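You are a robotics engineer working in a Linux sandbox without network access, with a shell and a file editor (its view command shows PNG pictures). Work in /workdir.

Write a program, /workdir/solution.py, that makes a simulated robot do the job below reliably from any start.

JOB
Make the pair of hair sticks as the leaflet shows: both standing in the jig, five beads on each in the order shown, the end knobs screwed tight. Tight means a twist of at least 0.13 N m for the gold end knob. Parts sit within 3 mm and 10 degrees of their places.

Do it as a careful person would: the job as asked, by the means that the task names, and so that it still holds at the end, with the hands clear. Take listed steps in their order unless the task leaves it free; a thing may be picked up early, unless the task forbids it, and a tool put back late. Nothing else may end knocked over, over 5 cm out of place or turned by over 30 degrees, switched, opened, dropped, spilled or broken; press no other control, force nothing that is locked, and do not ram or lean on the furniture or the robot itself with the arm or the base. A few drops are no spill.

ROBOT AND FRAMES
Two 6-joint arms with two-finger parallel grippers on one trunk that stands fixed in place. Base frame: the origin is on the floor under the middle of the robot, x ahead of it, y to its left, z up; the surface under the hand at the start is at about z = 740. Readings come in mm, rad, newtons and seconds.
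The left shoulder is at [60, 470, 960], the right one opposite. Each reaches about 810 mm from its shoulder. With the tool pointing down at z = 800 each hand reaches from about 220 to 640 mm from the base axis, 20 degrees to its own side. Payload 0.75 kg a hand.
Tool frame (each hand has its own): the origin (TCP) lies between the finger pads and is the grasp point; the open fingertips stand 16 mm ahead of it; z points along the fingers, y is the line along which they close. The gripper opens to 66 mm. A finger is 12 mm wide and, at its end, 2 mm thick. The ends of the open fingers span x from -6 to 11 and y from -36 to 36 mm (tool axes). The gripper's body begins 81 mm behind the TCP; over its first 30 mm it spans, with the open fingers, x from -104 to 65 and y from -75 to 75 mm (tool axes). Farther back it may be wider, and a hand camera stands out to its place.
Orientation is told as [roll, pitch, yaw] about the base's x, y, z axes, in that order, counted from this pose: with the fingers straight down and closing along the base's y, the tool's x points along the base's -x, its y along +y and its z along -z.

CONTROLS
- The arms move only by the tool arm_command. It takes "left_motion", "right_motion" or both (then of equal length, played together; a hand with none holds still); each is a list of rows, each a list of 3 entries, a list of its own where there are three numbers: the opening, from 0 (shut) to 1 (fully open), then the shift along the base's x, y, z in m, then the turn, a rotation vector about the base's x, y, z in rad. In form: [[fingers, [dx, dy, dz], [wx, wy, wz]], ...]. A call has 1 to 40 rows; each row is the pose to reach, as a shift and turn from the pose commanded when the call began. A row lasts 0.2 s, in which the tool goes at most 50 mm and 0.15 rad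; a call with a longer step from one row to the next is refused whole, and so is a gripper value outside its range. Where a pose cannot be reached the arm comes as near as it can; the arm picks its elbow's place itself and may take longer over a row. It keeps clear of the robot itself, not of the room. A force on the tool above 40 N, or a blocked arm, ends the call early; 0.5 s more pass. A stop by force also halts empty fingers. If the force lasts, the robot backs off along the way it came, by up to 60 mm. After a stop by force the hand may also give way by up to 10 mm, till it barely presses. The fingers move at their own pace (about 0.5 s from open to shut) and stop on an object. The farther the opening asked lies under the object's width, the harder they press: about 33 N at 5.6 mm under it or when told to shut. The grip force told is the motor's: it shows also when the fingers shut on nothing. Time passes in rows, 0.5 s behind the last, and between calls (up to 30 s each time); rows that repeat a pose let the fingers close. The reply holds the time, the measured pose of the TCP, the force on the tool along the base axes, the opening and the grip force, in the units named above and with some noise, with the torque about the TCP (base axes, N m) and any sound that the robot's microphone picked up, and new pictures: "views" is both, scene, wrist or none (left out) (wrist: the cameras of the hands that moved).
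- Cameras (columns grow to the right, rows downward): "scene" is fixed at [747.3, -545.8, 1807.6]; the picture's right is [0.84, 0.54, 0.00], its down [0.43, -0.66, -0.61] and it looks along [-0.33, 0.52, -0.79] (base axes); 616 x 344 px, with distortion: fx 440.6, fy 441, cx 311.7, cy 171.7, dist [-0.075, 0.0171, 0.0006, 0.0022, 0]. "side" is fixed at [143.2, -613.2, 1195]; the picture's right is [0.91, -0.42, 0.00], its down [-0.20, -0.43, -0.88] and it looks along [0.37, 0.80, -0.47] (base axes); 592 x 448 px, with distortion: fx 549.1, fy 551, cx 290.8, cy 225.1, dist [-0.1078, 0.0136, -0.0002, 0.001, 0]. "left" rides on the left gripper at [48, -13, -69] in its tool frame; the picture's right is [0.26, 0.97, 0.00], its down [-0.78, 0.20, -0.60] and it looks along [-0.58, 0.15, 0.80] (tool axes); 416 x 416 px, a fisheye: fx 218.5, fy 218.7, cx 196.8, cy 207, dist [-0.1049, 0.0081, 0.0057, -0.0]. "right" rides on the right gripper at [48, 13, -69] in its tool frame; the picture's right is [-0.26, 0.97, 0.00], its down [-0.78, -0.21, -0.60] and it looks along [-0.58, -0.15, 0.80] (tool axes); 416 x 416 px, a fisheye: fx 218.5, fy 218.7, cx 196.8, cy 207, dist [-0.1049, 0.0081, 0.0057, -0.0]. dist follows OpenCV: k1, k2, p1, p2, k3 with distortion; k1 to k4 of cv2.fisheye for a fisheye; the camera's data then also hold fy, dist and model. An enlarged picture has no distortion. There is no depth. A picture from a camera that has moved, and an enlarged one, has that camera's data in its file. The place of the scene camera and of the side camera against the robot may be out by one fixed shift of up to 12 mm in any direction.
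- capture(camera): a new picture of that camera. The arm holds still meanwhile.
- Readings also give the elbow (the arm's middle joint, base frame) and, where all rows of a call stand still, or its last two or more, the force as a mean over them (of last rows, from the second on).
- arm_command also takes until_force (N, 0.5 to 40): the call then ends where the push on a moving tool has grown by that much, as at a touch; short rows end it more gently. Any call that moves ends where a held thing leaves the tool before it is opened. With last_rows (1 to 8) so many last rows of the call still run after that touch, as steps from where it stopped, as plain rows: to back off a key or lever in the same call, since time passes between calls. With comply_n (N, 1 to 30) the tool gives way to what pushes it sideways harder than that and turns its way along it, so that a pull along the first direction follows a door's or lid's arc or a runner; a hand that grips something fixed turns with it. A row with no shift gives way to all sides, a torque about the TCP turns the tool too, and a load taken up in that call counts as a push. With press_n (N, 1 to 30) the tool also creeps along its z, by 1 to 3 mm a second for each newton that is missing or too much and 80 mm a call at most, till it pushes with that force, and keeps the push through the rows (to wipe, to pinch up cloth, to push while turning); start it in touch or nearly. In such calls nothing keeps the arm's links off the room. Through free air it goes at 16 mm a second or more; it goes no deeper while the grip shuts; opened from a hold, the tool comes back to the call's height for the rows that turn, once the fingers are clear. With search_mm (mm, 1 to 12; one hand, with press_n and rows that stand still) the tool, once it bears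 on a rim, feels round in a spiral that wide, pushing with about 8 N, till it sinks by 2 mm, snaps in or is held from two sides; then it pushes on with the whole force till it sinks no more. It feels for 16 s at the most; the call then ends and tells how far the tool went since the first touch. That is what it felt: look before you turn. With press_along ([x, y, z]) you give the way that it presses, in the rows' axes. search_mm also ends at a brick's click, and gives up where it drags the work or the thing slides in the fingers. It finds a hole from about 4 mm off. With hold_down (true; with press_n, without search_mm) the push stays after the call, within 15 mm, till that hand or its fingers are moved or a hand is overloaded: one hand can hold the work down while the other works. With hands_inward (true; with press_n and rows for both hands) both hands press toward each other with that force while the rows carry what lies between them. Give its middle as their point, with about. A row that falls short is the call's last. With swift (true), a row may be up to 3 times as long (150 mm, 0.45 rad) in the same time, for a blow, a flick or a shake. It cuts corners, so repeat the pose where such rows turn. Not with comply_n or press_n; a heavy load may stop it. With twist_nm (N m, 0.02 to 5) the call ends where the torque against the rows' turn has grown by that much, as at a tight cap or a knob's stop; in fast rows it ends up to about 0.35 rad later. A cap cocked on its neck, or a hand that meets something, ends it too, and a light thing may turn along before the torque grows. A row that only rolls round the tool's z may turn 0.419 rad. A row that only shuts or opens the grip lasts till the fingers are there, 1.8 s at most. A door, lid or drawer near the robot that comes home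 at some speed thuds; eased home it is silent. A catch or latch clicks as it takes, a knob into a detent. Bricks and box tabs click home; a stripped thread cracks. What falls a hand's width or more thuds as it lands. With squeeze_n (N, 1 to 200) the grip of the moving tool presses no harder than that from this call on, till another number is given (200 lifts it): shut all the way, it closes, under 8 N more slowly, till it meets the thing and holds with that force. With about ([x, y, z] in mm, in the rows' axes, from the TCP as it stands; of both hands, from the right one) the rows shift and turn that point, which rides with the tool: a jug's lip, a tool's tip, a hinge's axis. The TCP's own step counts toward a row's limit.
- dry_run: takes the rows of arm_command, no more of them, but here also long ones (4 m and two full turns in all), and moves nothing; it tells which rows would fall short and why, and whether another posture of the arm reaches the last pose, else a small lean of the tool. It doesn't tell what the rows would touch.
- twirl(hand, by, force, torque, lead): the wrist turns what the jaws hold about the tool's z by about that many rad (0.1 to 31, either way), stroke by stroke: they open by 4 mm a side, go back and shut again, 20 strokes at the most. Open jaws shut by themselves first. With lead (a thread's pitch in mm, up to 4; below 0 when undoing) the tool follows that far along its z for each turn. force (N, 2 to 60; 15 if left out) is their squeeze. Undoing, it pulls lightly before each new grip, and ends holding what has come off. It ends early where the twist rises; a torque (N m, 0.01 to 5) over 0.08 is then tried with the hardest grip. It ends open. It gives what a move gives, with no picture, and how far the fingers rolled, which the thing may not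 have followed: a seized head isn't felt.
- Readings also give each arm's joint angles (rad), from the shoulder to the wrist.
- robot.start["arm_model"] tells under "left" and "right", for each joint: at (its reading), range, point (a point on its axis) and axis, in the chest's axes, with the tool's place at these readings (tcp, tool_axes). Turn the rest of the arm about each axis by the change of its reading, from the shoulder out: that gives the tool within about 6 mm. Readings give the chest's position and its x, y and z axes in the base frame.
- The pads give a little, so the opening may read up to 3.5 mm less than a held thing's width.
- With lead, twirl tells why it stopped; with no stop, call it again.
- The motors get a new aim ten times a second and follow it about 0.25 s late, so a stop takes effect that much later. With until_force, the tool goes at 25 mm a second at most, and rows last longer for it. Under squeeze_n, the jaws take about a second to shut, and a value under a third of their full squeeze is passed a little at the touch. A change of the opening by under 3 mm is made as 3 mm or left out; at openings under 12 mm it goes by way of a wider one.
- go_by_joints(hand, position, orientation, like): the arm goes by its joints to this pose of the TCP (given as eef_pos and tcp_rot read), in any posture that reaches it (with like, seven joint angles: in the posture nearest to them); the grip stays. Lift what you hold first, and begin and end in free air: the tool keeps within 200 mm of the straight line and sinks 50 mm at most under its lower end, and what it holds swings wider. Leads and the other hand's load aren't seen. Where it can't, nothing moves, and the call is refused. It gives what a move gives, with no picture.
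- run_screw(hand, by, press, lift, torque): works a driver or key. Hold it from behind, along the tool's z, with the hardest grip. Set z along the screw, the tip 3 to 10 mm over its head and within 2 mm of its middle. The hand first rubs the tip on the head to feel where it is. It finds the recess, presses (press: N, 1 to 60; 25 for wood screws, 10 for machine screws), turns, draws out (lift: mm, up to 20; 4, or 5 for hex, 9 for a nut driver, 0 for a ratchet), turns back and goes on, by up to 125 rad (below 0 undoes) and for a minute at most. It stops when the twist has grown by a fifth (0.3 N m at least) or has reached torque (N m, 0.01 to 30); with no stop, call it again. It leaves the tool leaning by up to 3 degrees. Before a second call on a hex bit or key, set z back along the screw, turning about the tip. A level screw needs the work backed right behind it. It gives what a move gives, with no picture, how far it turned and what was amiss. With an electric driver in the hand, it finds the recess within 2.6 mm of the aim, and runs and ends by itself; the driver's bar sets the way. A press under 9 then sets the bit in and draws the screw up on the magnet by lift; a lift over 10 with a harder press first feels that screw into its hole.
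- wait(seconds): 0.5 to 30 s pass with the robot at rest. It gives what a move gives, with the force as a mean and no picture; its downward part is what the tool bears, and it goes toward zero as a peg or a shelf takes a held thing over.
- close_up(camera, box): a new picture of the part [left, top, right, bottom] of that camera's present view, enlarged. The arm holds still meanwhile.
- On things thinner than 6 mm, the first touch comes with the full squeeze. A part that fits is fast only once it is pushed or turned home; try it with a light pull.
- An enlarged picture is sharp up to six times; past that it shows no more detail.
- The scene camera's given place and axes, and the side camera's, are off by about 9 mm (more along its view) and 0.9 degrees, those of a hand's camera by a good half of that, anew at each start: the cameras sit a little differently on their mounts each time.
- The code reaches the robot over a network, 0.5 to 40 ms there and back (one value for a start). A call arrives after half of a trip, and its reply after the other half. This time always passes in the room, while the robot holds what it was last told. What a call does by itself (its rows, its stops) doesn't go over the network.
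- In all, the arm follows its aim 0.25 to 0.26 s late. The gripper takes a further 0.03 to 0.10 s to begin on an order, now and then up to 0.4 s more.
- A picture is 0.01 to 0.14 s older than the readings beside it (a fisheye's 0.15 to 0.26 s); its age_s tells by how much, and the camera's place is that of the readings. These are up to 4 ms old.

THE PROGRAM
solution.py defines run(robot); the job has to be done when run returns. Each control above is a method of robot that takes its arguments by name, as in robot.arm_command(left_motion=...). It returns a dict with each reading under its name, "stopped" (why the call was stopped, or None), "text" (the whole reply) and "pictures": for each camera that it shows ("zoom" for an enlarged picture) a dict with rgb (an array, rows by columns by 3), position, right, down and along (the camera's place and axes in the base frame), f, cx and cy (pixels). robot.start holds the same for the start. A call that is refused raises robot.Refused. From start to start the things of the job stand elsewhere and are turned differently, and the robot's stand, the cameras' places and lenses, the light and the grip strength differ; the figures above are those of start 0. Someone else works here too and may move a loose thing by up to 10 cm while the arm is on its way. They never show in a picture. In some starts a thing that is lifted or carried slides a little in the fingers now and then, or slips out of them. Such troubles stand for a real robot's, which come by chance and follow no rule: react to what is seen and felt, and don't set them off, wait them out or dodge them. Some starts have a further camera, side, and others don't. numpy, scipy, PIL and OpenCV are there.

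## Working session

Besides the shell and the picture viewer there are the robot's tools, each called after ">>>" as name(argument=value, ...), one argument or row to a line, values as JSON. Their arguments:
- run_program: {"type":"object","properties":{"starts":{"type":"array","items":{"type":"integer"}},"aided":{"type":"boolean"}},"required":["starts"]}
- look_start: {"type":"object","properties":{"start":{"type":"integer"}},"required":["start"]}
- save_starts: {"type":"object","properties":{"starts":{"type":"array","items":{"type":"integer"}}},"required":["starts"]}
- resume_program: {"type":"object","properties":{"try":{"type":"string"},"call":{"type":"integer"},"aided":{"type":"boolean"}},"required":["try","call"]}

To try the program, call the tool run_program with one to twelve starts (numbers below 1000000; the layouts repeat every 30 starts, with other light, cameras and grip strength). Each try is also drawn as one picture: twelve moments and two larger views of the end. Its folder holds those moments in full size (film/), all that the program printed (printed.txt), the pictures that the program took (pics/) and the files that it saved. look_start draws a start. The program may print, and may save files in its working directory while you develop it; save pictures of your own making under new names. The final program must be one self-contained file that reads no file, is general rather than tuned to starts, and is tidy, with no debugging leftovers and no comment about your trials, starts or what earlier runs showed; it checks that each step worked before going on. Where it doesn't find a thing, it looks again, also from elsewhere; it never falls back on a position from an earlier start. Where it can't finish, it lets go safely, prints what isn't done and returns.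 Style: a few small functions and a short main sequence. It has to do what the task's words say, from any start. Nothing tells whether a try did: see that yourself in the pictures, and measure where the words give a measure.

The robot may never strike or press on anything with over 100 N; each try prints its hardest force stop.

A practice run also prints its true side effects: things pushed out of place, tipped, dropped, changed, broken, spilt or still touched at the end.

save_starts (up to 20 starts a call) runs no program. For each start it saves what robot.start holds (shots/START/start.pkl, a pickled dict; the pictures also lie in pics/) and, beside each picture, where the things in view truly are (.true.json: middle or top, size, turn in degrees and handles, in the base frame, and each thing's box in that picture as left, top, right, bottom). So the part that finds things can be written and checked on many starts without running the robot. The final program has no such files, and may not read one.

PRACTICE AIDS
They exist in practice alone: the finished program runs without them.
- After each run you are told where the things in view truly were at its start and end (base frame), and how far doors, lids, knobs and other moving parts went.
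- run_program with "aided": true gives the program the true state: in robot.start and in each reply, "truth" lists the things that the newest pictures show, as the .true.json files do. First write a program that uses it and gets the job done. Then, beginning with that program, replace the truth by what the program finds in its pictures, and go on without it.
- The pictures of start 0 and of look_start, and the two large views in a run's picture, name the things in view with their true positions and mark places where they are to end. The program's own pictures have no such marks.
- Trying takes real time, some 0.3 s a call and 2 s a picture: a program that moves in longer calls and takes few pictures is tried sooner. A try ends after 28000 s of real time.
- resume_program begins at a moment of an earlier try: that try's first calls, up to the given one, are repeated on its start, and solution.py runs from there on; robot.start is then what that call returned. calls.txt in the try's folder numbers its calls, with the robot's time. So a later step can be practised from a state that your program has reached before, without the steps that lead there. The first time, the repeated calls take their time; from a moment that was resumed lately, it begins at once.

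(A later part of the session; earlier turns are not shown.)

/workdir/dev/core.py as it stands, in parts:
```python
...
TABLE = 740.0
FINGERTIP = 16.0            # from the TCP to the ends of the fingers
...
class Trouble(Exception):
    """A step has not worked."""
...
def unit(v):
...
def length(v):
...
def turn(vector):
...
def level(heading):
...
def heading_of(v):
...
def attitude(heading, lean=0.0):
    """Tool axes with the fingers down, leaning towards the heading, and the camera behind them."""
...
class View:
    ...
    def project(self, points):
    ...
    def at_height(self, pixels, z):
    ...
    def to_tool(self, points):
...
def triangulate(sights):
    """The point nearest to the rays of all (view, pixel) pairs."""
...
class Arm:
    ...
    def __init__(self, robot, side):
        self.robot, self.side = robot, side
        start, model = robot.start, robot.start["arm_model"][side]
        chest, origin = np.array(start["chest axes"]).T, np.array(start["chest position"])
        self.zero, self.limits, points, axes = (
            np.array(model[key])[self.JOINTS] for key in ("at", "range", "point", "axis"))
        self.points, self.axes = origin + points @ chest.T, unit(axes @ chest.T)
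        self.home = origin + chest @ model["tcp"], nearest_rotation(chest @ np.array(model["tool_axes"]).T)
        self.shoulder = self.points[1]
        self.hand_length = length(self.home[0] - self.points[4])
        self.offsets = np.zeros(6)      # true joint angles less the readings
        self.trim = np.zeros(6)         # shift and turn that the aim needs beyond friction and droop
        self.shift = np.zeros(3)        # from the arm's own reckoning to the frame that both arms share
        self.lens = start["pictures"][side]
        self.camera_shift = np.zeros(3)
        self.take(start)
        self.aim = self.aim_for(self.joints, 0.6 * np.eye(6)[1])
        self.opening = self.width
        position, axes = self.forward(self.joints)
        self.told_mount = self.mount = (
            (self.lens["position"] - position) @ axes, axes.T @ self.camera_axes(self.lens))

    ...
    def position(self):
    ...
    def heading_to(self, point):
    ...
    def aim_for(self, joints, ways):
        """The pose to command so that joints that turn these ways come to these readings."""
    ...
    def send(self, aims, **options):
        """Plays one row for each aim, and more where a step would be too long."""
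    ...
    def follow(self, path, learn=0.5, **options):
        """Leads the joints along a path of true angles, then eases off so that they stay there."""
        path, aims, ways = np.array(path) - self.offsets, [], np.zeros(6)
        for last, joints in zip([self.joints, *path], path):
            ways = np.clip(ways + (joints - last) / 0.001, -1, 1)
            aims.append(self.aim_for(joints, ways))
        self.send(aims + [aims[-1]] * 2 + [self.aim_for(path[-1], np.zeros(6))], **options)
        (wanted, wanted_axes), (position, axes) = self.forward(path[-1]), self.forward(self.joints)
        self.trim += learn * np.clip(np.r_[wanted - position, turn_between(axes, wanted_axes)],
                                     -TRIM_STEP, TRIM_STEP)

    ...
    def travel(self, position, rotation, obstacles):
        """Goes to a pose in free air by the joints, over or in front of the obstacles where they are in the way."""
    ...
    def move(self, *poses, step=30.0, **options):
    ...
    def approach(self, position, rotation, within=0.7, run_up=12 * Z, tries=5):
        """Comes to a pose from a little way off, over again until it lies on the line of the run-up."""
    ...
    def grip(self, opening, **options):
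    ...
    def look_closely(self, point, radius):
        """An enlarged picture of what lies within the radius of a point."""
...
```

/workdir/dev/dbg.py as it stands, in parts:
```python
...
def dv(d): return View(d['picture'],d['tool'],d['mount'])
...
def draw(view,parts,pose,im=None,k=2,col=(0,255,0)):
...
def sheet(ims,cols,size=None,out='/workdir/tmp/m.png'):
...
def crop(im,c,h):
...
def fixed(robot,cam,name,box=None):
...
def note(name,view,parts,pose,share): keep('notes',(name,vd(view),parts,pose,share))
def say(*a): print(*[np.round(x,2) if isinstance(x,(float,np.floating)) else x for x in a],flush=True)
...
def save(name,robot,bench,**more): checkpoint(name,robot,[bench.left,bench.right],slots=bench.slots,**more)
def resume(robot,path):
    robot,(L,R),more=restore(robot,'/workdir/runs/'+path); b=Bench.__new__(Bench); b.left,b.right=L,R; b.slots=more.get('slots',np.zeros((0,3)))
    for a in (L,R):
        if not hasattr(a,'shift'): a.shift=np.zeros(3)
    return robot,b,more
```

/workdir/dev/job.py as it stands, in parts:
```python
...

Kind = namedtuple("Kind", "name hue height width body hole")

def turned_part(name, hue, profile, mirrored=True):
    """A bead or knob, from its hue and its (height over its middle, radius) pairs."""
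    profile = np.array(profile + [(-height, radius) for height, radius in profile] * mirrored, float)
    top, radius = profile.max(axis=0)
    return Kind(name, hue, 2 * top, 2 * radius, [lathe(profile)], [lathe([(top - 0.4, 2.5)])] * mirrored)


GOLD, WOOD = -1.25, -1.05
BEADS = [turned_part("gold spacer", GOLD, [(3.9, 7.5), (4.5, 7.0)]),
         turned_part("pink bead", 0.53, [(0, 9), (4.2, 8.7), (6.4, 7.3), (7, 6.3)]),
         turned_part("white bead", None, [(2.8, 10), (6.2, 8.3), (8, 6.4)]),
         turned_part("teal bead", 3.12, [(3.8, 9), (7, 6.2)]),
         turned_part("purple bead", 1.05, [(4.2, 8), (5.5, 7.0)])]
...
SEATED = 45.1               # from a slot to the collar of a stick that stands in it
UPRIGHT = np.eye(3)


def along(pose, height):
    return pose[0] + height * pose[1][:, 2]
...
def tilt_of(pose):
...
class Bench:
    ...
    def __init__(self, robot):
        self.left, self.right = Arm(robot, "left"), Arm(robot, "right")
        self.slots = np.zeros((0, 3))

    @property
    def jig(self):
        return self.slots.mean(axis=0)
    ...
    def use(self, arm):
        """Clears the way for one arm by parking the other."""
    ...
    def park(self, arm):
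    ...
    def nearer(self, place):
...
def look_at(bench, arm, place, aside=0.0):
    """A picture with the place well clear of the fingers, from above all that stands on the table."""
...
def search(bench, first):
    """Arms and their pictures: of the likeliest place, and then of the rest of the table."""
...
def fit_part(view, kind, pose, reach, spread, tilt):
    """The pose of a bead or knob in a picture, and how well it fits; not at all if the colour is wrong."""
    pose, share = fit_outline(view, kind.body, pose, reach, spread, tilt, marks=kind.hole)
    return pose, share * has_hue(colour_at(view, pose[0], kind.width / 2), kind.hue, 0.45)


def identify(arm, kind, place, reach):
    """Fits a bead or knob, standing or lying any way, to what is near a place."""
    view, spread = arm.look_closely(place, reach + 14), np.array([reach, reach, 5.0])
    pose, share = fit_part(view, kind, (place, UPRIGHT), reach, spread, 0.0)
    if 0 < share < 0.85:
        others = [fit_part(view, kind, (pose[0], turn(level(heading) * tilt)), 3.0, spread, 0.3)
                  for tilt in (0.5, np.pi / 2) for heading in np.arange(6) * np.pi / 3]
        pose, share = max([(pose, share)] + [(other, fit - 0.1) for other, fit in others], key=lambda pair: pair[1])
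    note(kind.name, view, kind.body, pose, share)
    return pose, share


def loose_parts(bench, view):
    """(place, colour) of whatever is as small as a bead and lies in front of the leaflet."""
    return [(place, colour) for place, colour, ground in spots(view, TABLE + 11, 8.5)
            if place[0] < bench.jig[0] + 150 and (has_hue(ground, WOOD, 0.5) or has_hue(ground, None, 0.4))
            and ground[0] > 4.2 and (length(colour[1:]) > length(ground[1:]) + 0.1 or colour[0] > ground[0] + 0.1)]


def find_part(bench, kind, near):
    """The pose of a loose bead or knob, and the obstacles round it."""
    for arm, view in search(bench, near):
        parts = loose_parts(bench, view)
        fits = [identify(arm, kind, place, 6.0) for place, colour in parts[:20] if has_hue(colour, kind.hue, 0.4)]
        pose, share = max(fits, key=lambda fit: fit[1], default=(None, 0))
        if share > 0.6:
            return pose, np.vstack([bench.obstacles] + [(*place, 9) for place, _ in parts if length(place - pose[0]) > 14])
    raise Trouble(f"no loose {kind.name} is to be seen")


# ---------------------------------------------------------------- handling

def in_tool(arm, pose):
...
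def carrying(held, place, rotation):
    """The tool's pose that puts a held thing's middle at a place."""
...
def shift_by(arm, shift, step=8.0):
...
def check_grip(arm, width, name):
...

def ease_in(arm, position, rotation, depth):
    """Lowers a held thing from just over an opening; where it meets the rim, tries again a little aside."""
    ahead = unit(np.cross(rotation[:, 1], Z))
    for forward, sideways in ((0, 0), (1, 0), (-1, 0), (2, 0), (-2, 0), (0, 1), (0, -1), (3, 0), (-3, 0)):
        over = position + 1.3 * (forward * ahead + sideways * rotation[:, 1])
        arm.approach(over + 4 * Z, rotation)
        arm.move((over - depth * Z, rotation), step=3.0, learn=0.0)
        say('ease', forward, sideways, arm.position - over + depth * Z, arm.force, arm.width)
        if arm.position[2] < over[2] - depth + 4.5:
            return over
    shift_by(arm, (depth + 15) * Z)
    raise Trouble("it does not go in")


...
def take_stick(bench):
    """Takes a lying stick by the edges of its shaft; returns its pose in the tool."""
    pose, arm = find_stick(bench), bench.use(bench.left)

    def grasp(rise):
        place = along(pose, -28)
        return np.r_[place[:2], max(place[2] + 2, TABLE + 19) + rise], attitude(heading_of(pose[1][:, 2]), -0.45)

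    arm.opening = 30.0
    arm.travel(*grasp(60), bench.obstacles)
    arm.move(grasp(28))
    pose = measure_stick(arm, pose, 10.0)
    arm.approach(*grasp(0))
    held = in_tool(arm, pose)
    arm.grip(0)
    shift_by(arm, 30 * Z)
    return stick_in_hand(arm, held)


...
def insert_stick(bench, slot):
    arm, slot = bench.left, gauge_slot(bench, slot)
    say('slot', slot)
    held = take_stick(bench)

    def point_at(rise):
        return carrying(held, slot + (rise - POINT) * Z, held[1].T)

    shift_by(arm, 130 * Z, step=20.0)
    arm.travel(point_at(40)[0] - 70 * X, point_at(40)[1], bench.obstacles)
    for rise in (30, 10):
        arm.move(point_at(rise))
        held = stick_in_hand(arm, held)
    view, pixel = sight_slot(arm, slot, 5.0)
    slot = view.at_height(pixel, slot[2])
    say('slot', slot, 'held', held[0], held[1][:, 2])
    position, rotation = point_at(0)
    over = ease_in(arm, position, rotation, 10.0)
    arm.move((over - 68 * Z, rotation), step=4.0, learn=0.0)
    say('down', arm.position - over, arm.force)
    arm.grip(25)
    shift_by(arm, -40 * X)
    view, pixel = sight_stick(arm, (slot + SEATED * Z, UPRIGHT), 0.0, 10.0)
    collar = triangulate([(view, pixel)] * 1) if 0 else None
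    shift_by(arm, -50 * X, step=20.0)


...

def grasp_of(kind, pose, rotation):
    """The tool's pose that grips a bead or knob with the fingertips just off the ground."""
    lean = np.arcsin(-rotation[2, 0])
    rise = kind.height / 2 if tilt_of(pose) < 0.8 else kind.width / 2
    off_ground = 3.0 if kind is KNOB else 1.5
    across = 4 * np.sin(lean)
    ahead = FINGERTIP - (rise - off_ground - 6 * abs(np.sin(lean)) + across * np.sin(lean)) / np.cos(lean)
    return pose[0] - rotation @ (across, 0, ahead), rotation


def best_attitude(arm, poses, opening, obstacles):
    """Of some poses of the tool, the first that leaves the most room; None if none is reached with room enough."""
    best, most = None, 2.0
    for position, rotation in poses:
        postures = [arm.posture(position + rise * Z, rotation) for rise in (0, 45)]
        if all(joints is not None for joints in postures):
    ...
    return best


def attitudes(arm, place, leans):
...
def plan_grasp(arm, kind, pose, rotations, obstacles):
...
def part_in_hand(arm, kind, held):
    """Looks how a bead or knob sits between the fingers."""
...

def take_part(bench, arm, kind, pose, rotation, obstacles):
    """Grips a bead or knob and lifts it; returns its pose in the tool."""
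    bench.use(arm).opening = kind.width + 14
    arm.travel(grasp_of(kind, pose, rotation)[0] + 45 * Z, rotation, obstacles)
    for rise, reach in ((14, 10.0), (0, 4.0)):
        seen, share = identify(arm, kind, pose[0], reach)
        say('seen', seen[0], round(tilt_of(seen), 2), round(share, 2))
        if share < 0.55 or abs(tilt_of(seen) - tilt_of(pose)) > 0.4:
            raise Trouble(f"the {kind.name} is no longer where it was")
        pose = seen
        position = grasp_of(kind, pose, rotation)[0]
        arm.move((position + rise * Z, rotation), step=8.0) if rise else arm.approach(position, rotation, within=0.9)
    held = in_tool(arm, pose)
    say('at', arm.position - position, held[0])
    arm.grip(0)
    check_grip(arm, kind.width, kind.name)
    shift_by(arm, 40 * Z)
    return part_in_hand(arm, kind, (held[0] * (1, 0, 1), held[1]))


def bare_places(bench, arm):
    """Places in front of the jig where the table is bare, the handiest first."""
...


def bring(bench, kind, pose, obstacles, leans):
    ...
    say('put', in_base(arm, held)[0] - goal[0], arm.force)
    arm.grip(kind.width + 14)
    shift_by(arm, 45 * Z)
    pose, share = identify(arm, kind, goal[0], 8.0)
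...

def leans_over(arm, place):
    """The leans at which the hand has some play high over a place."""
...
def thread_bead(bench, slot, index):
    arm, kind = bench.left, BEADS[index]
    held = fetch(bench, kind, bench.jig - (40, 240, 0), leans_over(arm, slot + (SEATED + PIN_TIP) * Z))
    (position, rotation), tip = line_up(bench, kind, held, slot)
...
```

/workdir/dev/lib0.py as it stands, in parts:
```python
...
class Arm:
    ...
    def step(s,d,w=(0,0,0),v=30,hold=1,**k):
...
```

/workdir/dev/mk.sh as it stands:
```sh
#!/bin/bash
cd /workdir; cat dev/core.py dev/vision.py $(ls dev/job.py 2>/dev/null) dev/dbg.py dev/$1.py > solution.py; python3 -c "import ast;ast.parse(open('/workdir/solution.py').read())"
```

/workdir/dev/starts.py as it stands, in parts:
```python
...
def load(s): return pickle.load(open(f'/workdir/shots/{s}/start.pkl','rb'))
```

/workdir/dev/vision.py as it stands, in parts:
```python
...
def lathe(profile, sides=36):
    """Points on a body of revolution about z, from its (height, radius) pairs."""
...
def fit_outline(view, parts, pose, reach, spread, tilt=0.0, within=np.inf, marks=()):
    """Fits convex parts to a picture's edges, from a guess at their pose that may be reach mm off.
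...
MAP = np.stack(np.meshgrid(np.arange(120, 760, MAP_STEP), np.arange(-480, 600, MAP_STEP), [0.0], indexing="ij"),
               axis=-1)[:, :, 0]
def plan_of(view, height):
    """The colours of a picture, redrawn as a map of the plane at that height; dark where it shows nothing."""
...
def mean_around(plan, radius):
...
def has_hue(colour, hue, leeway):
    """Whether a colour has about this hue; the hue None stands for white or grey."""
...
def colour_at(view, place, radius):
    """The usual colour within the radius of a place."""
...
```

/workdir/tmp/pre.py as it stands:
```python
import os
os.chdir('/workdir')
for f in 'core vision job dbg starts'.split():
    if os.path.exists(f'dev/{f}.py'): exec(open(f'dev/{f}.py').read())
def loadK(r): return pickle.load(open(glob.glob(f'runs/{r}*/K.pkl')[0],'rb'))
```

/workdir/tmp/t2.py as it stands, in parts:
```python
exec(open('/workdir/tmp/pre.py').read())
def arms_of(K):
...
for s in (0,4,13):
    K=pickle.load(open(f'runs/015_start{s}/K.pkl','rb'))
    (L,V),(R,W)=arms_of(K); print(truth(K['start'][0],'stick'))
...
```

View /workdir/tmp/m.png

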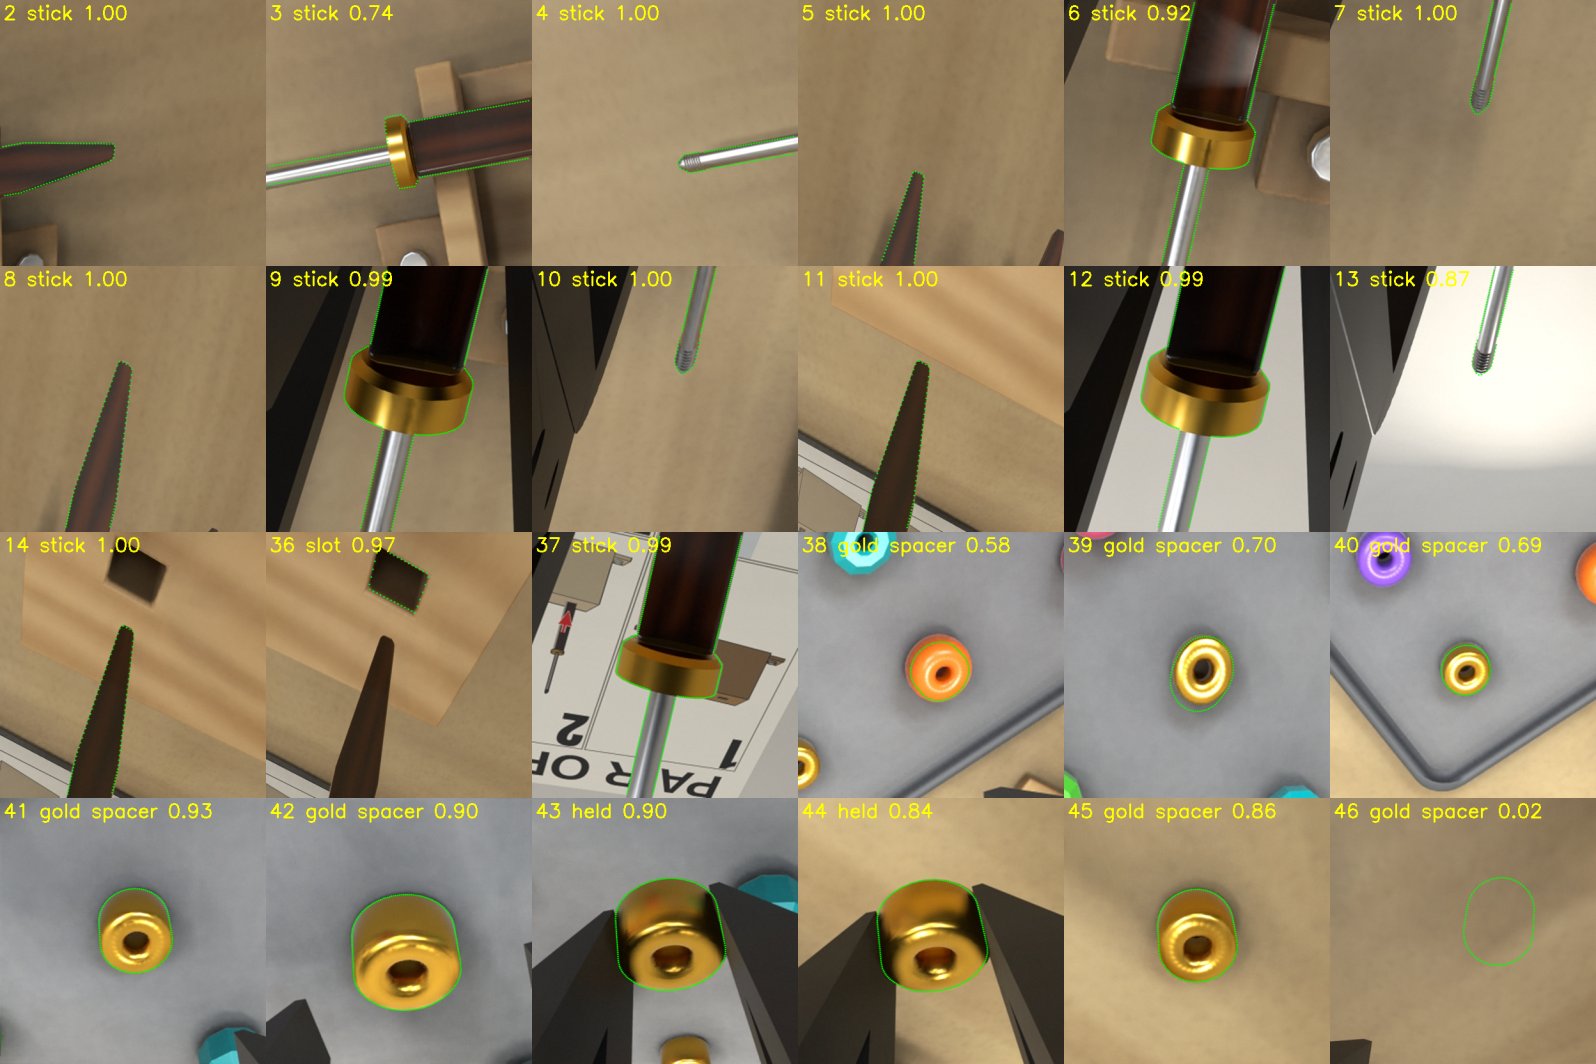

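```bash
cd /workdir && cat > tmp/t3.py <<'E'
exec(open('/workdir/tmp/pre.py').read())
K=loadK('023'); N=K['notes']
print([N[i][1]['picture']['rgb'].shape for i in (38,39,40,41,42,43)], [(N[i][1]['picture']['f'],N[i][1]['picture'].get('fy')) for i in (39,40,41)])
old=slopes
def new(view, blur):
    rgb=np.float32(view.rgb)
    sharp=cv2.GaussianBlur(rgb,(0,0),blur); level_=cv2.GaussianBlur(rgb,(0,0),6*blur)+20
    g=np.stack(np.gradient(sharp,axis=(1,0)),axis=-2)/level_[...,None,:]
    return np.float32(np.swapaxes(g@np.float32([[.25,1,0],[.25,-1,-1],[.25,0,1]]),-1,-2)*blur)
for slopes in (old,new):
    S=[]
    for i in (39,40,41,42,45):
        name,v,parts,pose,sh=N[i]; v=dv(v)
        p,sh=fit_outline(v,parts,(pose[0],UPRIGHT),4,8.0,0,marks=BEADS[0].hole); print(i,p[0],round(sh,2),colour_at(v,p[0],7.5)); S.append((v,v.project(p[0])))
    print('tri',triangulate(S[2:4]),triangulate([S[0],S[3]]))
    for i in (43,44):
        name,v,parts,pose,sh=N[i]; v=dv(v)
        p,sh=fit_outline(v,parts,(pose[0],UPRIGHT),4,8.0,0,marks=BEADS[0].hole); print(i,v.to_tool(p[0]),round(sh,2))
    for s in (0,4,13):
        KK=pickle.load(open(f'runs/015_start{s}/K.pkl','rb')); row=[]
        for t,w,z in KK['bead']:
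            k=[k for k in BEADS if k.name.split()[0] in t['name']]
            if not k: continue
            k=k[0]; v=dv(z); g=v.at_height(v.middle*0+np.array(v.rgb.shape[1::-1])/2,744+k.height/2)
            p,sh=fit_outline(v,k.body,(g,UPRIGHT),16,np.array([15,15,8.]),0,marks=k.hole); c=colour_at(v,p[0],k.width/2)
            row.append(f"{k.name[:5]} z{p[0][2]-k.height/2:.1f} {sh:.2f} h{heading_of(c[1:]):.2f}/{length(c[1:]):.2f}")
        print(s,' | '.join(row))
E
python3 tmp/t3.py
```

```text
[(416, 416, 3), (416, 416, 3), (416, 416, 3), (416, 416, 3), (416, 416, 3), (416, 416, 3)] [(1551.8, None), (1551.8, None), (891.5, None)]
39 [ 394.3  -151.23  740.83] 0.69 [ 5.09  0.15 -0.68]
40 [481.96 -92.22 743.13] 0.67 [ 5.05  0.19 -0.73]
41 [ 394.14 -152.29  744.37] 0.93 [ 4.89  0.25 -0.9 ]
42 [ 394.74 -151.53  746.15] 0.89 [ 4.73  0.26 -0.87]
45 [359.8   47.75 741.43] 0.86 [ 4.79  0.27 -0.93]
tri [ 389.25 -155.44  753.05] [ 394.19 -152.06  746.88]
43 [ 1.6   0.37 15.35] 0.89
44 [ 0.98  0.07 16.44] 0.82
0 gold  z745.2 0.94 h-1.31/0.91 | pink  z747.7 0.98 h0.47/0.70 | white z744.2 0.95 h-1.57/0.00 | teal  z749.6 0.51 h3.10/0.97 | purpl z746.2 0.96 h1.12/0.78
4 gold  z744.6 0.91 h-1.30/0.97 | pink  z746.7 0.98 h0.68/0.44 | white z744.6 0.86 h0.00/0.00 | teal  z744.3 0.85 h3.14/0.83 | purpl z745.8 0.96 h1.01/0.75
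13 gold  z744.4 0.95 h-1.27/0.89 | pink  z747.3 0.98 h0.46/0.71 | white z743.4 0.91 h-1.33/0.02 | teal  z748.2 0.54 h3.08/0.98 | purpl z745.2 0.96 h1.11/0.81
39 [ 394.28 -151.28  741.58] 0.65 [ 5.09  0.15 -0.68]
40 [480.89 -93.51 746.62] 0.59 [ 5.04  0.19 -0.75]
41 [ 394.02 -152.38  744.66] 0.85 [ 4.89  0.25 -0.9 ]
42 [ 394.79 -151.5   746.11] 0.9 [ 4.73  0.26 -0.87]
45 [359.7  47.6 741.8] 0.85 [ 4.79  0.27 -0.93]
tri [ 389.35 -155.38  752.94] [ 394.2  -152.03  746.88]
43 [ 1.77  0.42 15.06] 0.86
44 [ 1.61  0.39 15.36] 0.84
0 gold  z745.5 0.90 h-1.31/0.91 | pink  z747.7 0.93 h0.47/0.70 | white z744.0 0.96 h-1.57/0.00 | teal  z746.4 0.83 h3.10/0.97 | purpl z746.2 0.97 h1.12/0.78
4 gold  z744.8 0.84 h-1.30/0.97 | pink  z746.5 0.98 h0.68/0.44 | white z744.5 0.85 h0.00/0.00 | teal  z744.4 0.85 h3.14/0.84 | purpl z745.8 0.95 h1.01/0.75
13 gold  z744.6 0.87 h-1.27/0.89 | pink  z747.1 0.98 h0.46/0.71 | white z743.1 0.92 h-1.33/0.02 | teal  z744.3 0.84 h3.08/0.98 | purpl z745.2 0.95 h1.11/0.81
```

```bash
cd /workdir && cat > tmp/t4.py <<'E'
exec(open('/workdir/tmp/pre.py').read())
K=loadK('023'); N=K['notes']; ims=[cv2.resize(crop(N[39][1]['picture']['rgb'],(208,208),100),(520,520),interpolation=cv2.INTER_CUBIC)]
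KK=pickle.load(open(f'runs/015_start0/K.pkl','rb'))
for t,w,z in KK['bead']:
    k=[k for k in BEADS if k.name.split()[0] in t['name']]
    if not k: continue
    print(t['name'],t['size'])
    k=k[0]; v=dv(z); g=v.at_height(np.array(v.rgb.shape[1::-1])/2,744+k.height/2)
    p,sh=fit_outline(v,k.body,(g,UPRIGHT),16,np.array([15,15,.01]),0,marks=k.hole)
    im=draw(v,k.body,p,k=3); draw(v,k.hole,p,im,k=3); ims.append(crop(im,v.project(p[0])*3,330))
sheet(ims,3,520)
E
python3 tmp/t4.py; cat dev/dims.py
```

```text
gold spacer bead [15.0, 14.0, 9.0]
pink barrel bead [18.0, 17.0, 14.0]
white pearl bead [20.0, 19.0, 16.0]
teal faceted bead [18.0, 17.0, 14.0]
purple drum bead [16.0, 15.0, 11.0]
def hull_dist(view,body,px):
    body=body[((body-view.origin)@view.axes[:,2])>5]
    P=view.project(body); h=P[cv2.convexHull(np.float32(P),returnPoints=False)[:,0]]
    e=np.roll(h,-1,0)-h; ok=np.linalg.norm(e,axis=1)>1e-3; n=unit(e[ok]@[[0,-1],[1,0]])
    return np.max(px@n.T-np.sum(h[ok]*n,1),1)
def fit_dims(groups,make,d0,sd,pspread=3.0,tilt=0.03,searches=(8,5,3,2,2),extra=lambda d:[]):
    """groups: [(views,pose)]"""
    d0=np.array(d0,float); sd=np.array(sd,float); nd=len(d0); x=np.zeros(nd+6*len(groups))
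    F=[[slopes(v,1.2) for v in g[0]] for g in groups]
    def st(x):
        d=d0+x[:nd]*sd; parts=make(d)
        poses=[(g[1][0]+x[nd+6*i:nd+6*i+3]*pspread,turn(x[nd+6*i+3:nd+6*i+6]*tilt)@g[1][1]) for i,g in enumerate(groups)]
        return d,parts,poses
    for s in searches:
        d,parts,poses=st(x); obs=[]
        for i,g in enumerate(groups):
            B=[poses[i][0]+p@poses[i][1].T for p in parts]
            for v,f in zip(g[0],F[i]):
                pts,n=outline(v,B); px=v.project(pts)
                if len(px)<3: continue
                k=np.argmin([abs(hull_dist(v,b,px)) if (((b-v.origin)@v.axes[:,2])>5).sum()>3 else px[:,0]*0+99 for b in B],0)
                gaps,clear=nearest_edges(f,px,n,s); e=px+gaps[:,None]*n
                for kk in set(k): obs.append((i,v,kk,e[k==kk],clear[k==kk]))
        def res(x):
            d,parts,poses=st(x)
            r=[c*s/2*np.arctan(hull_dist(v,poses[i][0]+parts[k]@poses[i][1].T,e)/(s/2))/3 for i,v,k,e,c in obs]
            return np.hstack(r+[x,extra(d)])
        x=least_squares(res,x,diff_step=None,max_nfev=12).x
    d,parts,poses=st(x); r=res(x)[:-len(x)]
    return d,poses,np.mean(abs(r)<0.25)
```

View /workdir/tmp/m.png

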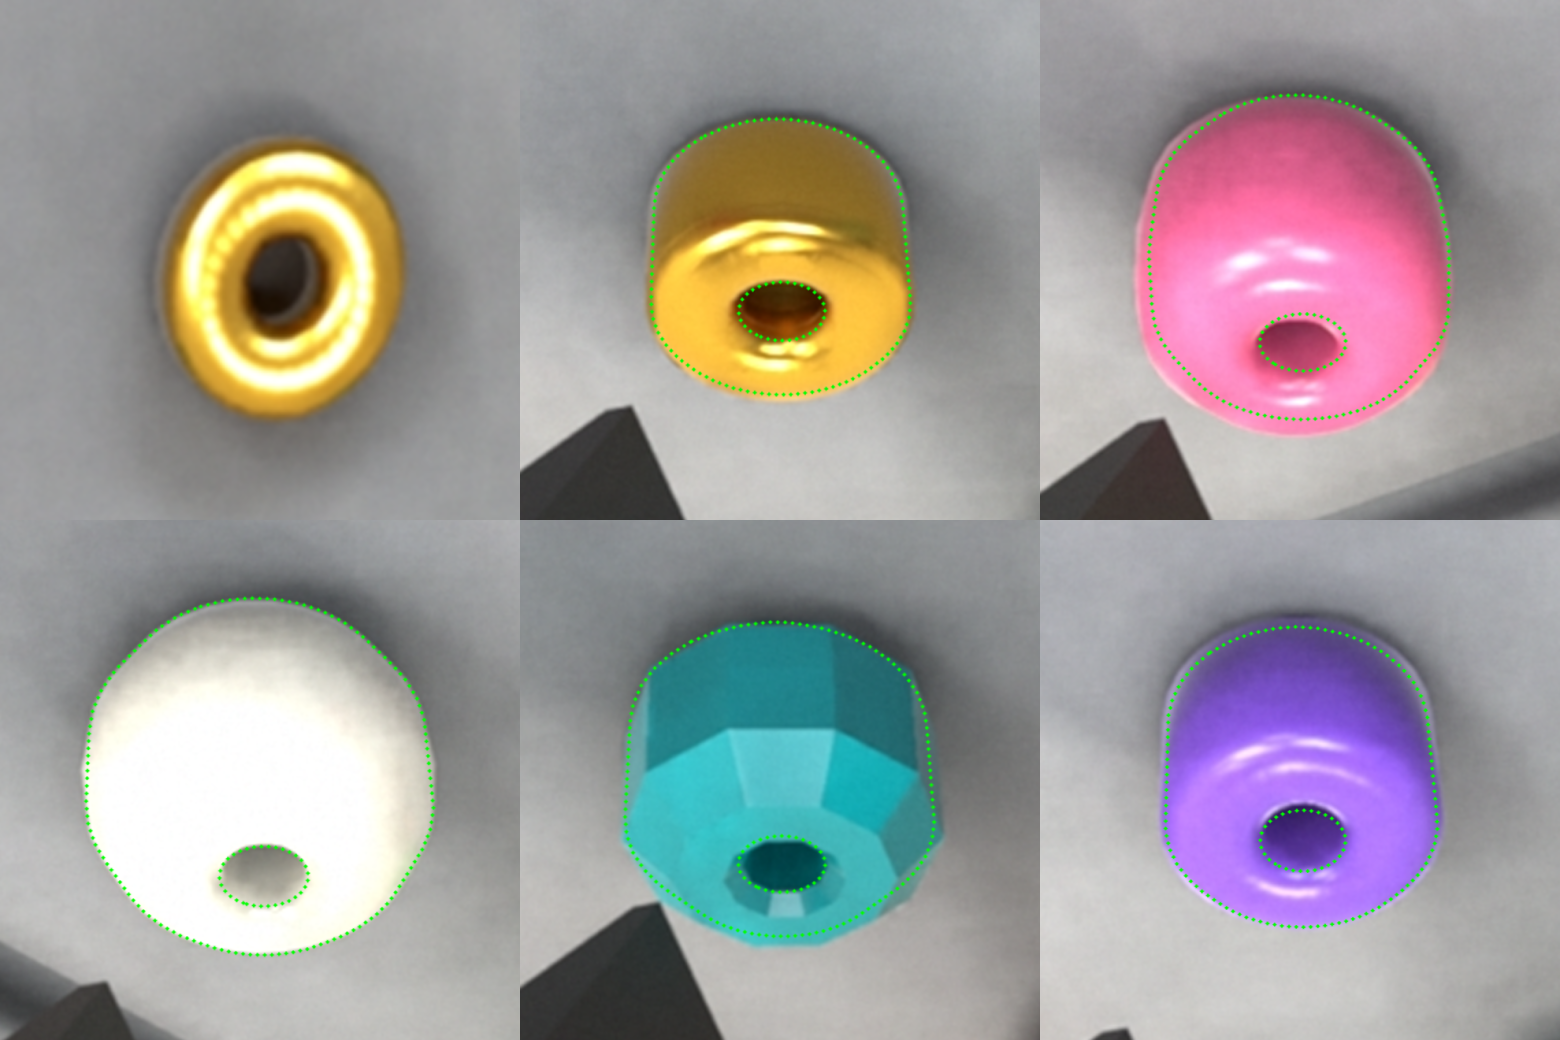

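```bash
cd /workdir && cat > dev/e14.py <<'E'
def main(robot):
    robot,b,more=resume(robot,'023_start0/ck_sticks.pkl')
    A=b.right; kind=BEADS[2]; pose=(np.array([371,-89,750.]),UPRIGHT); R=attitude(A.heading_to(pose[0]),0.3); A.opening=34
    g=grasp_of(kind,pose,R)[0]
    def m(tag):
        nonlocal pose
        out=[]
        for k in range(2):
            v=A.look_closely(pose[0],20); p,sh=fit_part(v,kind,pose,6,5.0,0.0); out.append(p[0]); 
            if k==0: t0=v.tool[0]; robot.wait(seconds=1.0); age=v.picture.get('age_s')
        pose=p; ray=unit(p[0]-v.origin); up=unit(Z-ray*ray[2]); sd=np.cross(up,ray); ref=np.array([371,-89,750.])
        say(tag,*[np.array([(o-ref)@up,(o-ref)@sd,(o-ref)@ray]) for o in out],out[1],'moved',v.tool[0]-t0,age)
    A.travel(g+45*Z,R,b.obstacles); m('45 travel')
    for h in (14,45,14,30,14): A.move((g+h*Z,R),step=8); m(h)
    for s in (22,-22,0): A.move((g+25*Z+s*R[:,1],R),step=10); m(('side',s))
    for s in (-15,15): A.move((g+25*Z+s*unit(np.cross(R[:,1],Z)),R),step=10); m(('fwd',s))
    A.approach(g+5*Z,R); m('app')
E
dev/mk.sh e14
```

```text
(no output)
```

>>> resume_program(
  try="023_start0",
  call=168,
)

```text
start 0: the program ran to its end; ended at 324 s after 49 calls; force stops 0; side effects: none; picture: runs/024_start0/film.png
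truly, at the start (base frame, mm): brown hair stick middle [388.0, 302.0, 764.0], turned 0.0 degrees; gold spacer bead middle [402.0, -141.0, 748.0], turned -116.0 degrees; pink barrel bead middle [398.0, -37.0, 751.0], turned -116.0 degrees; white pearl bead middle [426.0, -205.0, 752.0], turned -116.0 degrees; teal faceted bead middle [422.0, -100.0, 751.0], turned -116.0 degrees; purple drum bead middle [337.0, -160.0, 749.0], turned -116.0 degrees; brown hair stick middle [436.0, 302.0, 764.0], turned 0.0 degrees; gold spacer bead middle [488.0, -81.0, 748.0], turned -116.0 degrees; pink barrel bead middle [382.0, -182.0, 751.0], turned -116.0 degrees; white pearl bead middle [378.0, -78.0, 752.0], turned -116.0 degrees; teal faceted bead middle [357.0, -119.0, 751.0], turned -116.0 degrees; purple drum bead middle [467.0, -122.0, 749.0], turned -116.0 degrees; gold end knob middle [539.0, 323.0, 757.0], turned -91.0 degrees; gold end knob middle [537.0, 277.0, 757.0], turned -90.0 degrees; orange barrel bead middle [443.0, -59.0, 751.0], turned -116.0 degrees; bead tray middle [412.0, -121.0, 744.0], turned -116.0 degrees
truly, at the end (base frame, mm): brown hair stick middle [472.0, 41.0, 841.0], turned 90.0 degrees; gold spacer bead middle [402.0, -141.0, 748.0], turned -116.0 degrees; pink barrel bead middle [407.0, -79.0, 751.0], turned -117.0 degrees; white pearl bead middle [426.0, -205.0, 752.0], turned -116.0 degrees; teal faceted bead middle [422.0, -100.0, 751.0], turned -116.0 degrees; purple drum bead middle [337.0, -160.0, 749.0], turned -116.0 degrees; brown hair stick middle [472.0, 120.0, 841.0], turned 90.0 degrees; gold spacer bead middle [488.0, -81.0, 748.0], turned -116.0 degrees; pink barrel bead middle [382.0, -182.0, 751.0], turned -116.0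 degrees; white pearl bead middle [378.0, -78.0, 752.0], turned -116.0 degrees; teal faceted bead middle [357.0, -119.0, 751.0], turned -116.0 degrees; purple drum bead middle [467.0, -122.0, 749.0], turned -116.0 degrees; gold end knob middle [539.0, 323.0, 757.0], turned -91.0 degrees; gold end knob middle [537.0, 277.0, 757.0], turned -90.0 degrees; bead tray middle [412.0, -121.0, 744.0], turned -116.0 degrees; orange barrel bead middle [443.0, -59.0, 751.0], turned -116.0 degrees
45 travel [0.01 0.72 2.43] [0.59 0.83 2.67] [371.91 -87.04 748.13] moved [0.03 0.03 0.05] 0.24
14 [0.51 1.24 2.07] [0.58 0.9  2.15] [371.82 -87.03 748.9 ] moved [0.22 0.22 0.24] 0.24
45 [0.83 1.17 2.75] [0.63 1.1  2.73] [371.78 -86.77 748.13] moved [0.01 0.03 0.03] 0.23
14 [0.42 1.46 2.24] [0.47 0.96 2.35] [371.85 -86.96 748.66] moved [0.21 0.21 0.23] 0.22
30 [0.81 0.75 2.52] [0.46 0.97 2.4 ] [371.73 -87.01 748.44] moved [-0.1  -0.08 -0.08] 0.23
14 [0.86 0.65 2.39] [0.53 0.87 2.19] [371.81 -87.05 748.82] moved [0.13 0.15 0.18] 0.24
('side', 22) [0.82 1.2  2.52] [0.37 1.07 2.3 ] [372.2  -87.23 748.58] moved [-0.31 -0.18 -0.19] 0.24
('side', -22) [0.54 0.86 2.2 ] [0.62 0.8  2.3 ] [371.29 -86.89 748.65] moved [-0.01 -0.    0.09] 0.24
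('side', 0) [0.37 0.67 2.39] [0.32 0.86 2.42] [371.78 -87.13 748.4 ] moved [0.   0.24 0.23] 0.24
('fwd', -15) [0.62 0.99 2.63] [0.31 0.89 2.76] [372.   -86.82 748.34] moved [-0.41 -0.54 -0.23] 0.25
('fwd', 15) [0.3  0.81 1.83] [0.51 1.25 1.91] [371.3  -87.08 748.7 ] moved [0.   0.11 0.21] 0.23
app [0.2  1.02 2.18] [0.49 1.06 2.34] [371.83 -86.82 748.83] moved [0.1 0.1 0.3] 0.24
```

```bash
cd /workdir && python3 - <<'E'
p='dev/core.py'; s=open(p).read()
s=s.replace("self.send(aims + [aims[-1]] * 2 + [self.aim_for(path[-1], np.zeros(6))], **options)","self.send(aims + [aims[-1]] * 2 + [self.aim_for(path[-1], np.zeros(6))] * 3, **options)")
s=s.replace("""        self.opening = self.width
""","""        self.opening, self.taken_at = self.width, None
""")
open(p,'w').write(s)
p='dev/job.py'; s=open(p).read()
s=s.replace('''Kind = namedtuple("Kind", "name hue height width body hole")''','''Kind = namedtuple("Kind", "name hue height width waist body hole")''')
s=s.replace('''    return Kind(name, hue, 2 * top, 2 * radius, [lathe(profile)], [lathe([(top - 0.4, 2.5)])] * mirrored)''','''    waist = profile[profile[:, 1] == radius, 0].mean()
    return Kind(name, hue, 2 * top, 2 * radius, waist, [lathe(profile)], [lathe([(top - 0.4, 2.5)])] * mirrored)''')
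s=s.replace("GOLD, WOOD = -1.25, -1.05","GOLD, WOOD = -1.3, -1.05").replace('"pink bead", 0.53','"pink bead", 0.55')
s=s.replace("kind.hue, 0.45)","kind.hue, 0.3)")
a=s.index('def identify('); b=s.index('def loose_parts')
s=s[:a]+'''def identify(arm, kind, place, reach):
    """Fits a bead or knob, standing or lying any way, to what is near a place."""
    view, spread = arm.look_closely(place, reach + 14), np.array([reach, reach, 5.0])
    pose, share = fit_part(view, kind, (place, UPRIGHT), reach, spread, 0.0)
    if 0 < share < 0.82:
        others = [fit_part(view, kind, (pose[0], turn(level(heading) * tilt)), 3.0, spread, 0.3)
                  for tilt in (0.5, np.pi / 2) for heading in np.arange(8) * np.pi / 4]
        pose, share = max([(pose, share)] + [(other, fit - 0.1) for other, fit in others if tilt_of(other) > 0.3],
                          key=lambda pair: pair[1])
    note(kind.name, view, kind.body, pose, share)
    return pose, share


'''+s[b:]
a=s.index('def find_part('); b=s.index('# ---------------------------------------------------------------- handling')
s=s[:a]+'''def inspect(bench, arm, kind, pose, rotation, obstacles):
    """Hovers over a bead or knob, ready to grip; returns its pose as seen from there."""
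    bench.use(arm).opening = kind.width + 14
    arm.travel(grasp_of(kind, pose, rotation)[0] + HOVER * Z, rotation, obstacles)
    pose, share = identify(arm, kind, pose[0], 10.0)
    say('seen', pose[0], round(tilt_of(pose), 2), round(share, 2))
    if share < 0.6:
        raise Trouble(f"the {kind.name} is no longer where it was")
    return pose


def find_part(bench, kind, near):
    """The pose of a loose bead or knob, and the obstacles round it."""
    for arm, view in search(bench, near):
        parts = loose_parts(bench, view)
        fits = [identify(arm, kind, place, 6.0) for place, colour in parts[:20] if has_hue(colour, kind.hue, 0.4)]
        for (place, _), share in sorted(fits, key=lambda fit: -fit[1]):
            obstacles = np.vstack([bench.obstacles] + [(*other, 9) for other, _ in parts if length(other - place) > 14])
            rotation = plan_grasp(arm, kind, (place + 10 * Z, UPRIGHT), attitudes(arm, place, LEANS), obstacles)
            if share > 0.45 and rotation is not None:
                try:
                    return inspect(bench, arm, kind, (place, UPRIGHT), rotation, obstacles), obstacles
                except Trouble:
                    continue
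    raise Trouble(f"no loose {kind.name} is to be seen")


'''+s[b:]
s=s.replace("UPRIGHT = np.eye(3)\n","UPRIGHT = np.eye(3)\nHOVER = 45.0                # over a grip\nLEANS = 0.3, 0.45, 0.15, 0.6\n")
a=s.index('def grasp_of('); b=s.index('def best_attitude')
s=s[:a]+'''def lean_of(rotation):
    return float(np.arcsin(-rotation[2, 0]))


def grasp_of(kind, pose, rotation):
    """The tool's pose that grips a bead or knob by its waist, with the fingertips just off the ground."""
    lean, across = lean_of(rotation), 4 * np.sin(lean_of(rotation))
    rise = kind.waist * pose[1][2, 2] - (kind.body[0] @ pose[1][2]).min()
    ahead = FINGERTIP - (rise - 1.8 - 6 * abs(np.sin(lean)) + across * np.sin(lean)) / np.cos(lean)
    return along(pose, kind.waist) - rotation @ (across, 0, ahead), rotation


'''+s[b:]
s=s.replace("for rise in (0, 45)]","for rise in (0, HOVER)]")
a=s.index('def take_part('); b=s.index('def bare_places')
s=s[:a]+'''def take_part(bench, arm, kind, pose, rotation, obstacles):
    """Grips a bead or knob and lifts it; returns its pose in the tool."""
    pose = inspect(bench, arm, kind, pose, rotation, obstacles)
    arm.move((grasp_of(kind, pose, rotation)[0] + 14 * Z, rotation), step=8.0)
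    view = arm.look_closely(pose[0], 18)
    pose, share = fit_part(view, kind, pose, 4.0, 3.0, 0.0)
    note('near', view, kind.body, pose, share)
    say('near', pose[0], round(share, 2))
    if share < 0.5:
        raise Trouble(f"the {kind.name} is no longer where it was")
    arm.approach(*grasp_of(kind, pose, rotation), within=0.9)
    held = in_tool(arm, pose)
    say('at', arm.position - grasp_of(kind, pose, rotation)[0], held[0])
    pinch(arm, kind.width, kind.name)
    return part_in_hand(arm, kind, (held[0] * (1, 0, 1), held[1]))


'''+s[b:]
s=s.replace('''def ease_in(''','''def pinch(arm, width, name):
    """Shuts the fingers on a thing and lifts it a little."""
    arm.grip(0)
    arm.taken_at = arm.pose
    check_grip(arm, width, name)
    shift_by(arm, 35 * Z)


def set_down(arm, position, rotation):
    """Lowers the hand till what it holds bears on the ground, lets go and rises."""
    arm.approach(position + 5 * Z, rotation, within=2.0)
    arm.move((position - 5 * Z, rotation), step=2.5, learn=0.0)
    say('put', arm.position - position, arm.force)
    arm.move((np.r_[position[:2], arm.position[2]], rotation), learn=0.0)
    let_go(arm)
    shift_by(arm, HOVER * Z)


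def let_go(arm):
    arm.grip(arm.width + 15)
    arm.taken_at = None


def ease_in(''')
s=s.replace('''    arm.grip(0)
    shift_by(arm, 30 * Z)
    return stick_in_hand''','''    pinch(arm, 10.5, "stick")
    return stick_in_hand''').replace("    arm.grip(25)\n","    let_go(arm)\n")
a=s.index('def bare_places('); b=s.index('def leans_over')
s=s[:a]+'''def bare_places(bench):
    """Places in front of the jig where the table is bare, the handiest first."""
    handiest = np.r_[bench.jig[:2], TABLE] - (110, 20, 0)
    plan = plan_of(look_at(bench, bench.left, handiest), TABLE)
    wood = np.median(plan[np.linalg.norm(MAP[..., :2] - handiest[:2], axis=-1) < 60], axis=0)
    other = np.float32(np.linalg.norm((mean_around(plan, 4.0) - wood) * (0.4, 1, 1), axis=-1) > 0.13)
    places = MAP[::8, ::8][mean_around(other, 40.0)[::8, ::8] < 0.002] + TABLE * Z
    return sorted(places[places[:, 0] < bench.jig[0] - 80], key=lambda place: length(place - handiest))[:80]


def moves(arm, kind, pose):
    """Ways to move a bead or knob: the attitudes to take it in, and the turn that rights it as far as can be."""
    if tilt_of(pose) < 0.15:
        yield from ((attitudes(arm, pose[0], [lean]), UPRIGHT) for lean in LEANS)
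        return
    tops = [pose[1][:, 2] * way for way in (1, -1) if way > 0 or kind.hole]
    for residue in (0.0, 0.4):
        for top, way, lean in itertools.product(tops, (-1, 1), (0.3, 0.0, 0.5, -0.3, 0.67, -0.55)):
            swing = way * max(0.0, np.arccos(top[2]) - residue)
            if -0.56 < lean + swing < 0.68:
                rotation = attitude(heading_of(way * top), lean)
                yield [rotation], turn(-rotation[:, 1] * swing)
    yield [attitude(heading_of(way * tops[0]), lean) for lean in (0.0, 0.3, -0.3) for way in (1, -1)], UPRIGHT


def plan_move(bench, arm, kind, pose, obstacles, places, leans):
    """The attitude to take a bead or knob in, and the attitude and place to set it down in for the left hand."""
    for rotations, righting in moves(arm, kind, pose):
        taking = plan_grasp(arm, kind, pose, rotations, obstacles)
        for place in places if taking is not None else ():
            goal = place + kind.height / 2 * Z
            settings = attitudes(arm, place, [lean_of(righting @ taking)])
            if abs((righting @ pose[1])[2, 2]) < 0.5:
                settings.sort(key=lambda setting: (setting @ taking.T @ pose[1][:, 2]) @ (place - arm.shoulder))
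            setting = plan_grasp(arm, kind, (goal, UPRIGHT), settings, obstacles)
            if setting is not None and plan_grasp(
                    bench.left, kind, (goal, UPRIGHT), attitudes(bench.left, place, leans), obstacles) is not None:
                return taking, setting, place
    raise Trouble(f"there is no room to move the {kind.name}")


def bring(bench, kind, pose, obstacles, places, leans):
    """Stands a bead or knob where the left hand can take it at one of these leans; returns its pose there."""
    arm = bench.nearer(pose[0])
    taking, setting, place = plan_move(bench, arm, kind, pose, obstacles, places, leans)
    held = take_part(bench, arm, kind, pose, taking, obstacles)
    middle = place - (kind.body[0] @ (setting @ held[1])[2]).min() * Z
    arm.travel(*carrying(held, middle + HOVER * Z, setting), obstacles)
    check_grip(arm, kind.width, kind.name)
    set_down(arm, *carrying(held, middle, setting))
    pose, share = identify(arm, kind, middle, 10.0)
    say('staged', pose[0], round(tilt_of(pose), 2), round(share, 2))
    if share < 0.6:
        raise Trouble(f"the {kind.name} has not stayed where it was put")
    return pose


def fetch(bench, kind, near, leans):
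    """Gets a bead or knob upright into the left hand, at one of these leans; returns its pose in the tool."""
    places = bare_places(bench)
    pose, obstacles = find_part(bench, kind, near)
    for _ in range(4):
        rotation = plan_grasp(bench.left, kind, pose, attitudes(bench.left, pose[0], leans), obstacles)
        if rotation is not None and tilt_of(pose) < 0.15:
            return take_part(bench, bench.left, kind, pose, rotation, obstacles)
        pose = bring(bench, kind, pose, obstacles, places, leans)
    raise Trouble(f"the {kind.name} will not stand where the left hand can take it")


'''+s[b:]
s=s.replace("    arm.grip(kind.width + 14)\n    arm.move((over + 25","    let_go(arm)\n    arm.move((over + 25")
s=s.replace("held = fetch(bench, kind, bench.jig - (40, 240, 0),","held = fetch(bench, kind, bench.last_seen.get(kind.name, bench.jig - (40, 240, 0)),")
s=s.replace("        self.slots = np.zeros((0, 3))\n\n    @property","        self.slots = np.zeros((0, 3))\n        self.last_seen = {}         # where each kind of thing was, while it is on its way\n\n    @property")
s=s.replace("    arm.travel(grasp_of(kind, pose, rotation)[0] + HOVER * Z, rotation, obstacles)\n","    bench.last_seen[kind.name] = pose[0]\n    arm.travel(grasp_of(kind, pose, rotation)[0] + HOVER * Z, rotation, obstacles)\n")
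s+='''    del bench.last_seen[kind.name]


def recover(bench):
    """Puts back whatever a hand still holds, and opens both hands."""
    for arm in (bench.left, bench.right):
        if arm.taken_at is not None and arm.width > 4:
            arm.travel(arm.taken_at[0] + HOVER * Z, arm.taken_at[1], bench.obstacles)
            set_down(arm, *arm.taken_at)
        elif arm.taken_at is not None:
            let_go(arm)


def attempt(step, bench, *details):
    """Does a step, beginning it afresh where it goes wrong."""
    for tries_left in range(5, -1, -1):
        try:
            return step(bench, *details)
        except Trouble as trouble:
            print(trouble)
            recover(bench)
            if not tries_left:
                raise
'''
open(p,'w').write(s)
p='dev/dbg.py'; s=open(p).read()
s=s.replace("        if not hasattr(a,'shift'): a.shift=np.zeros(3)\n","        if not hasattr(a,'shift'): a.shift=np.zeros(3)\n        if not hasattr(a,'taken_at'): a.taken_at=None\n    b.last_seen={}\n")
open(p,'w').write(s)
E
cat > dev/e15.py <<'E'
def main(robot):
    robot,b,more=resume(robot,'023_start0/ck_sticks.pkl')
    for i in range(5):
        for slot in b.slots:
            say('===',BEADS[i].name,robot.last['clock']); attempt(thread_bead,b,slot,i)
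        save(f'b{i}',robot,b)
    b.park(b.left); save('beads',robot,b); fixed(robot,'side','side')
E
dev/mk.sh e15
```

```text
(no output)
```

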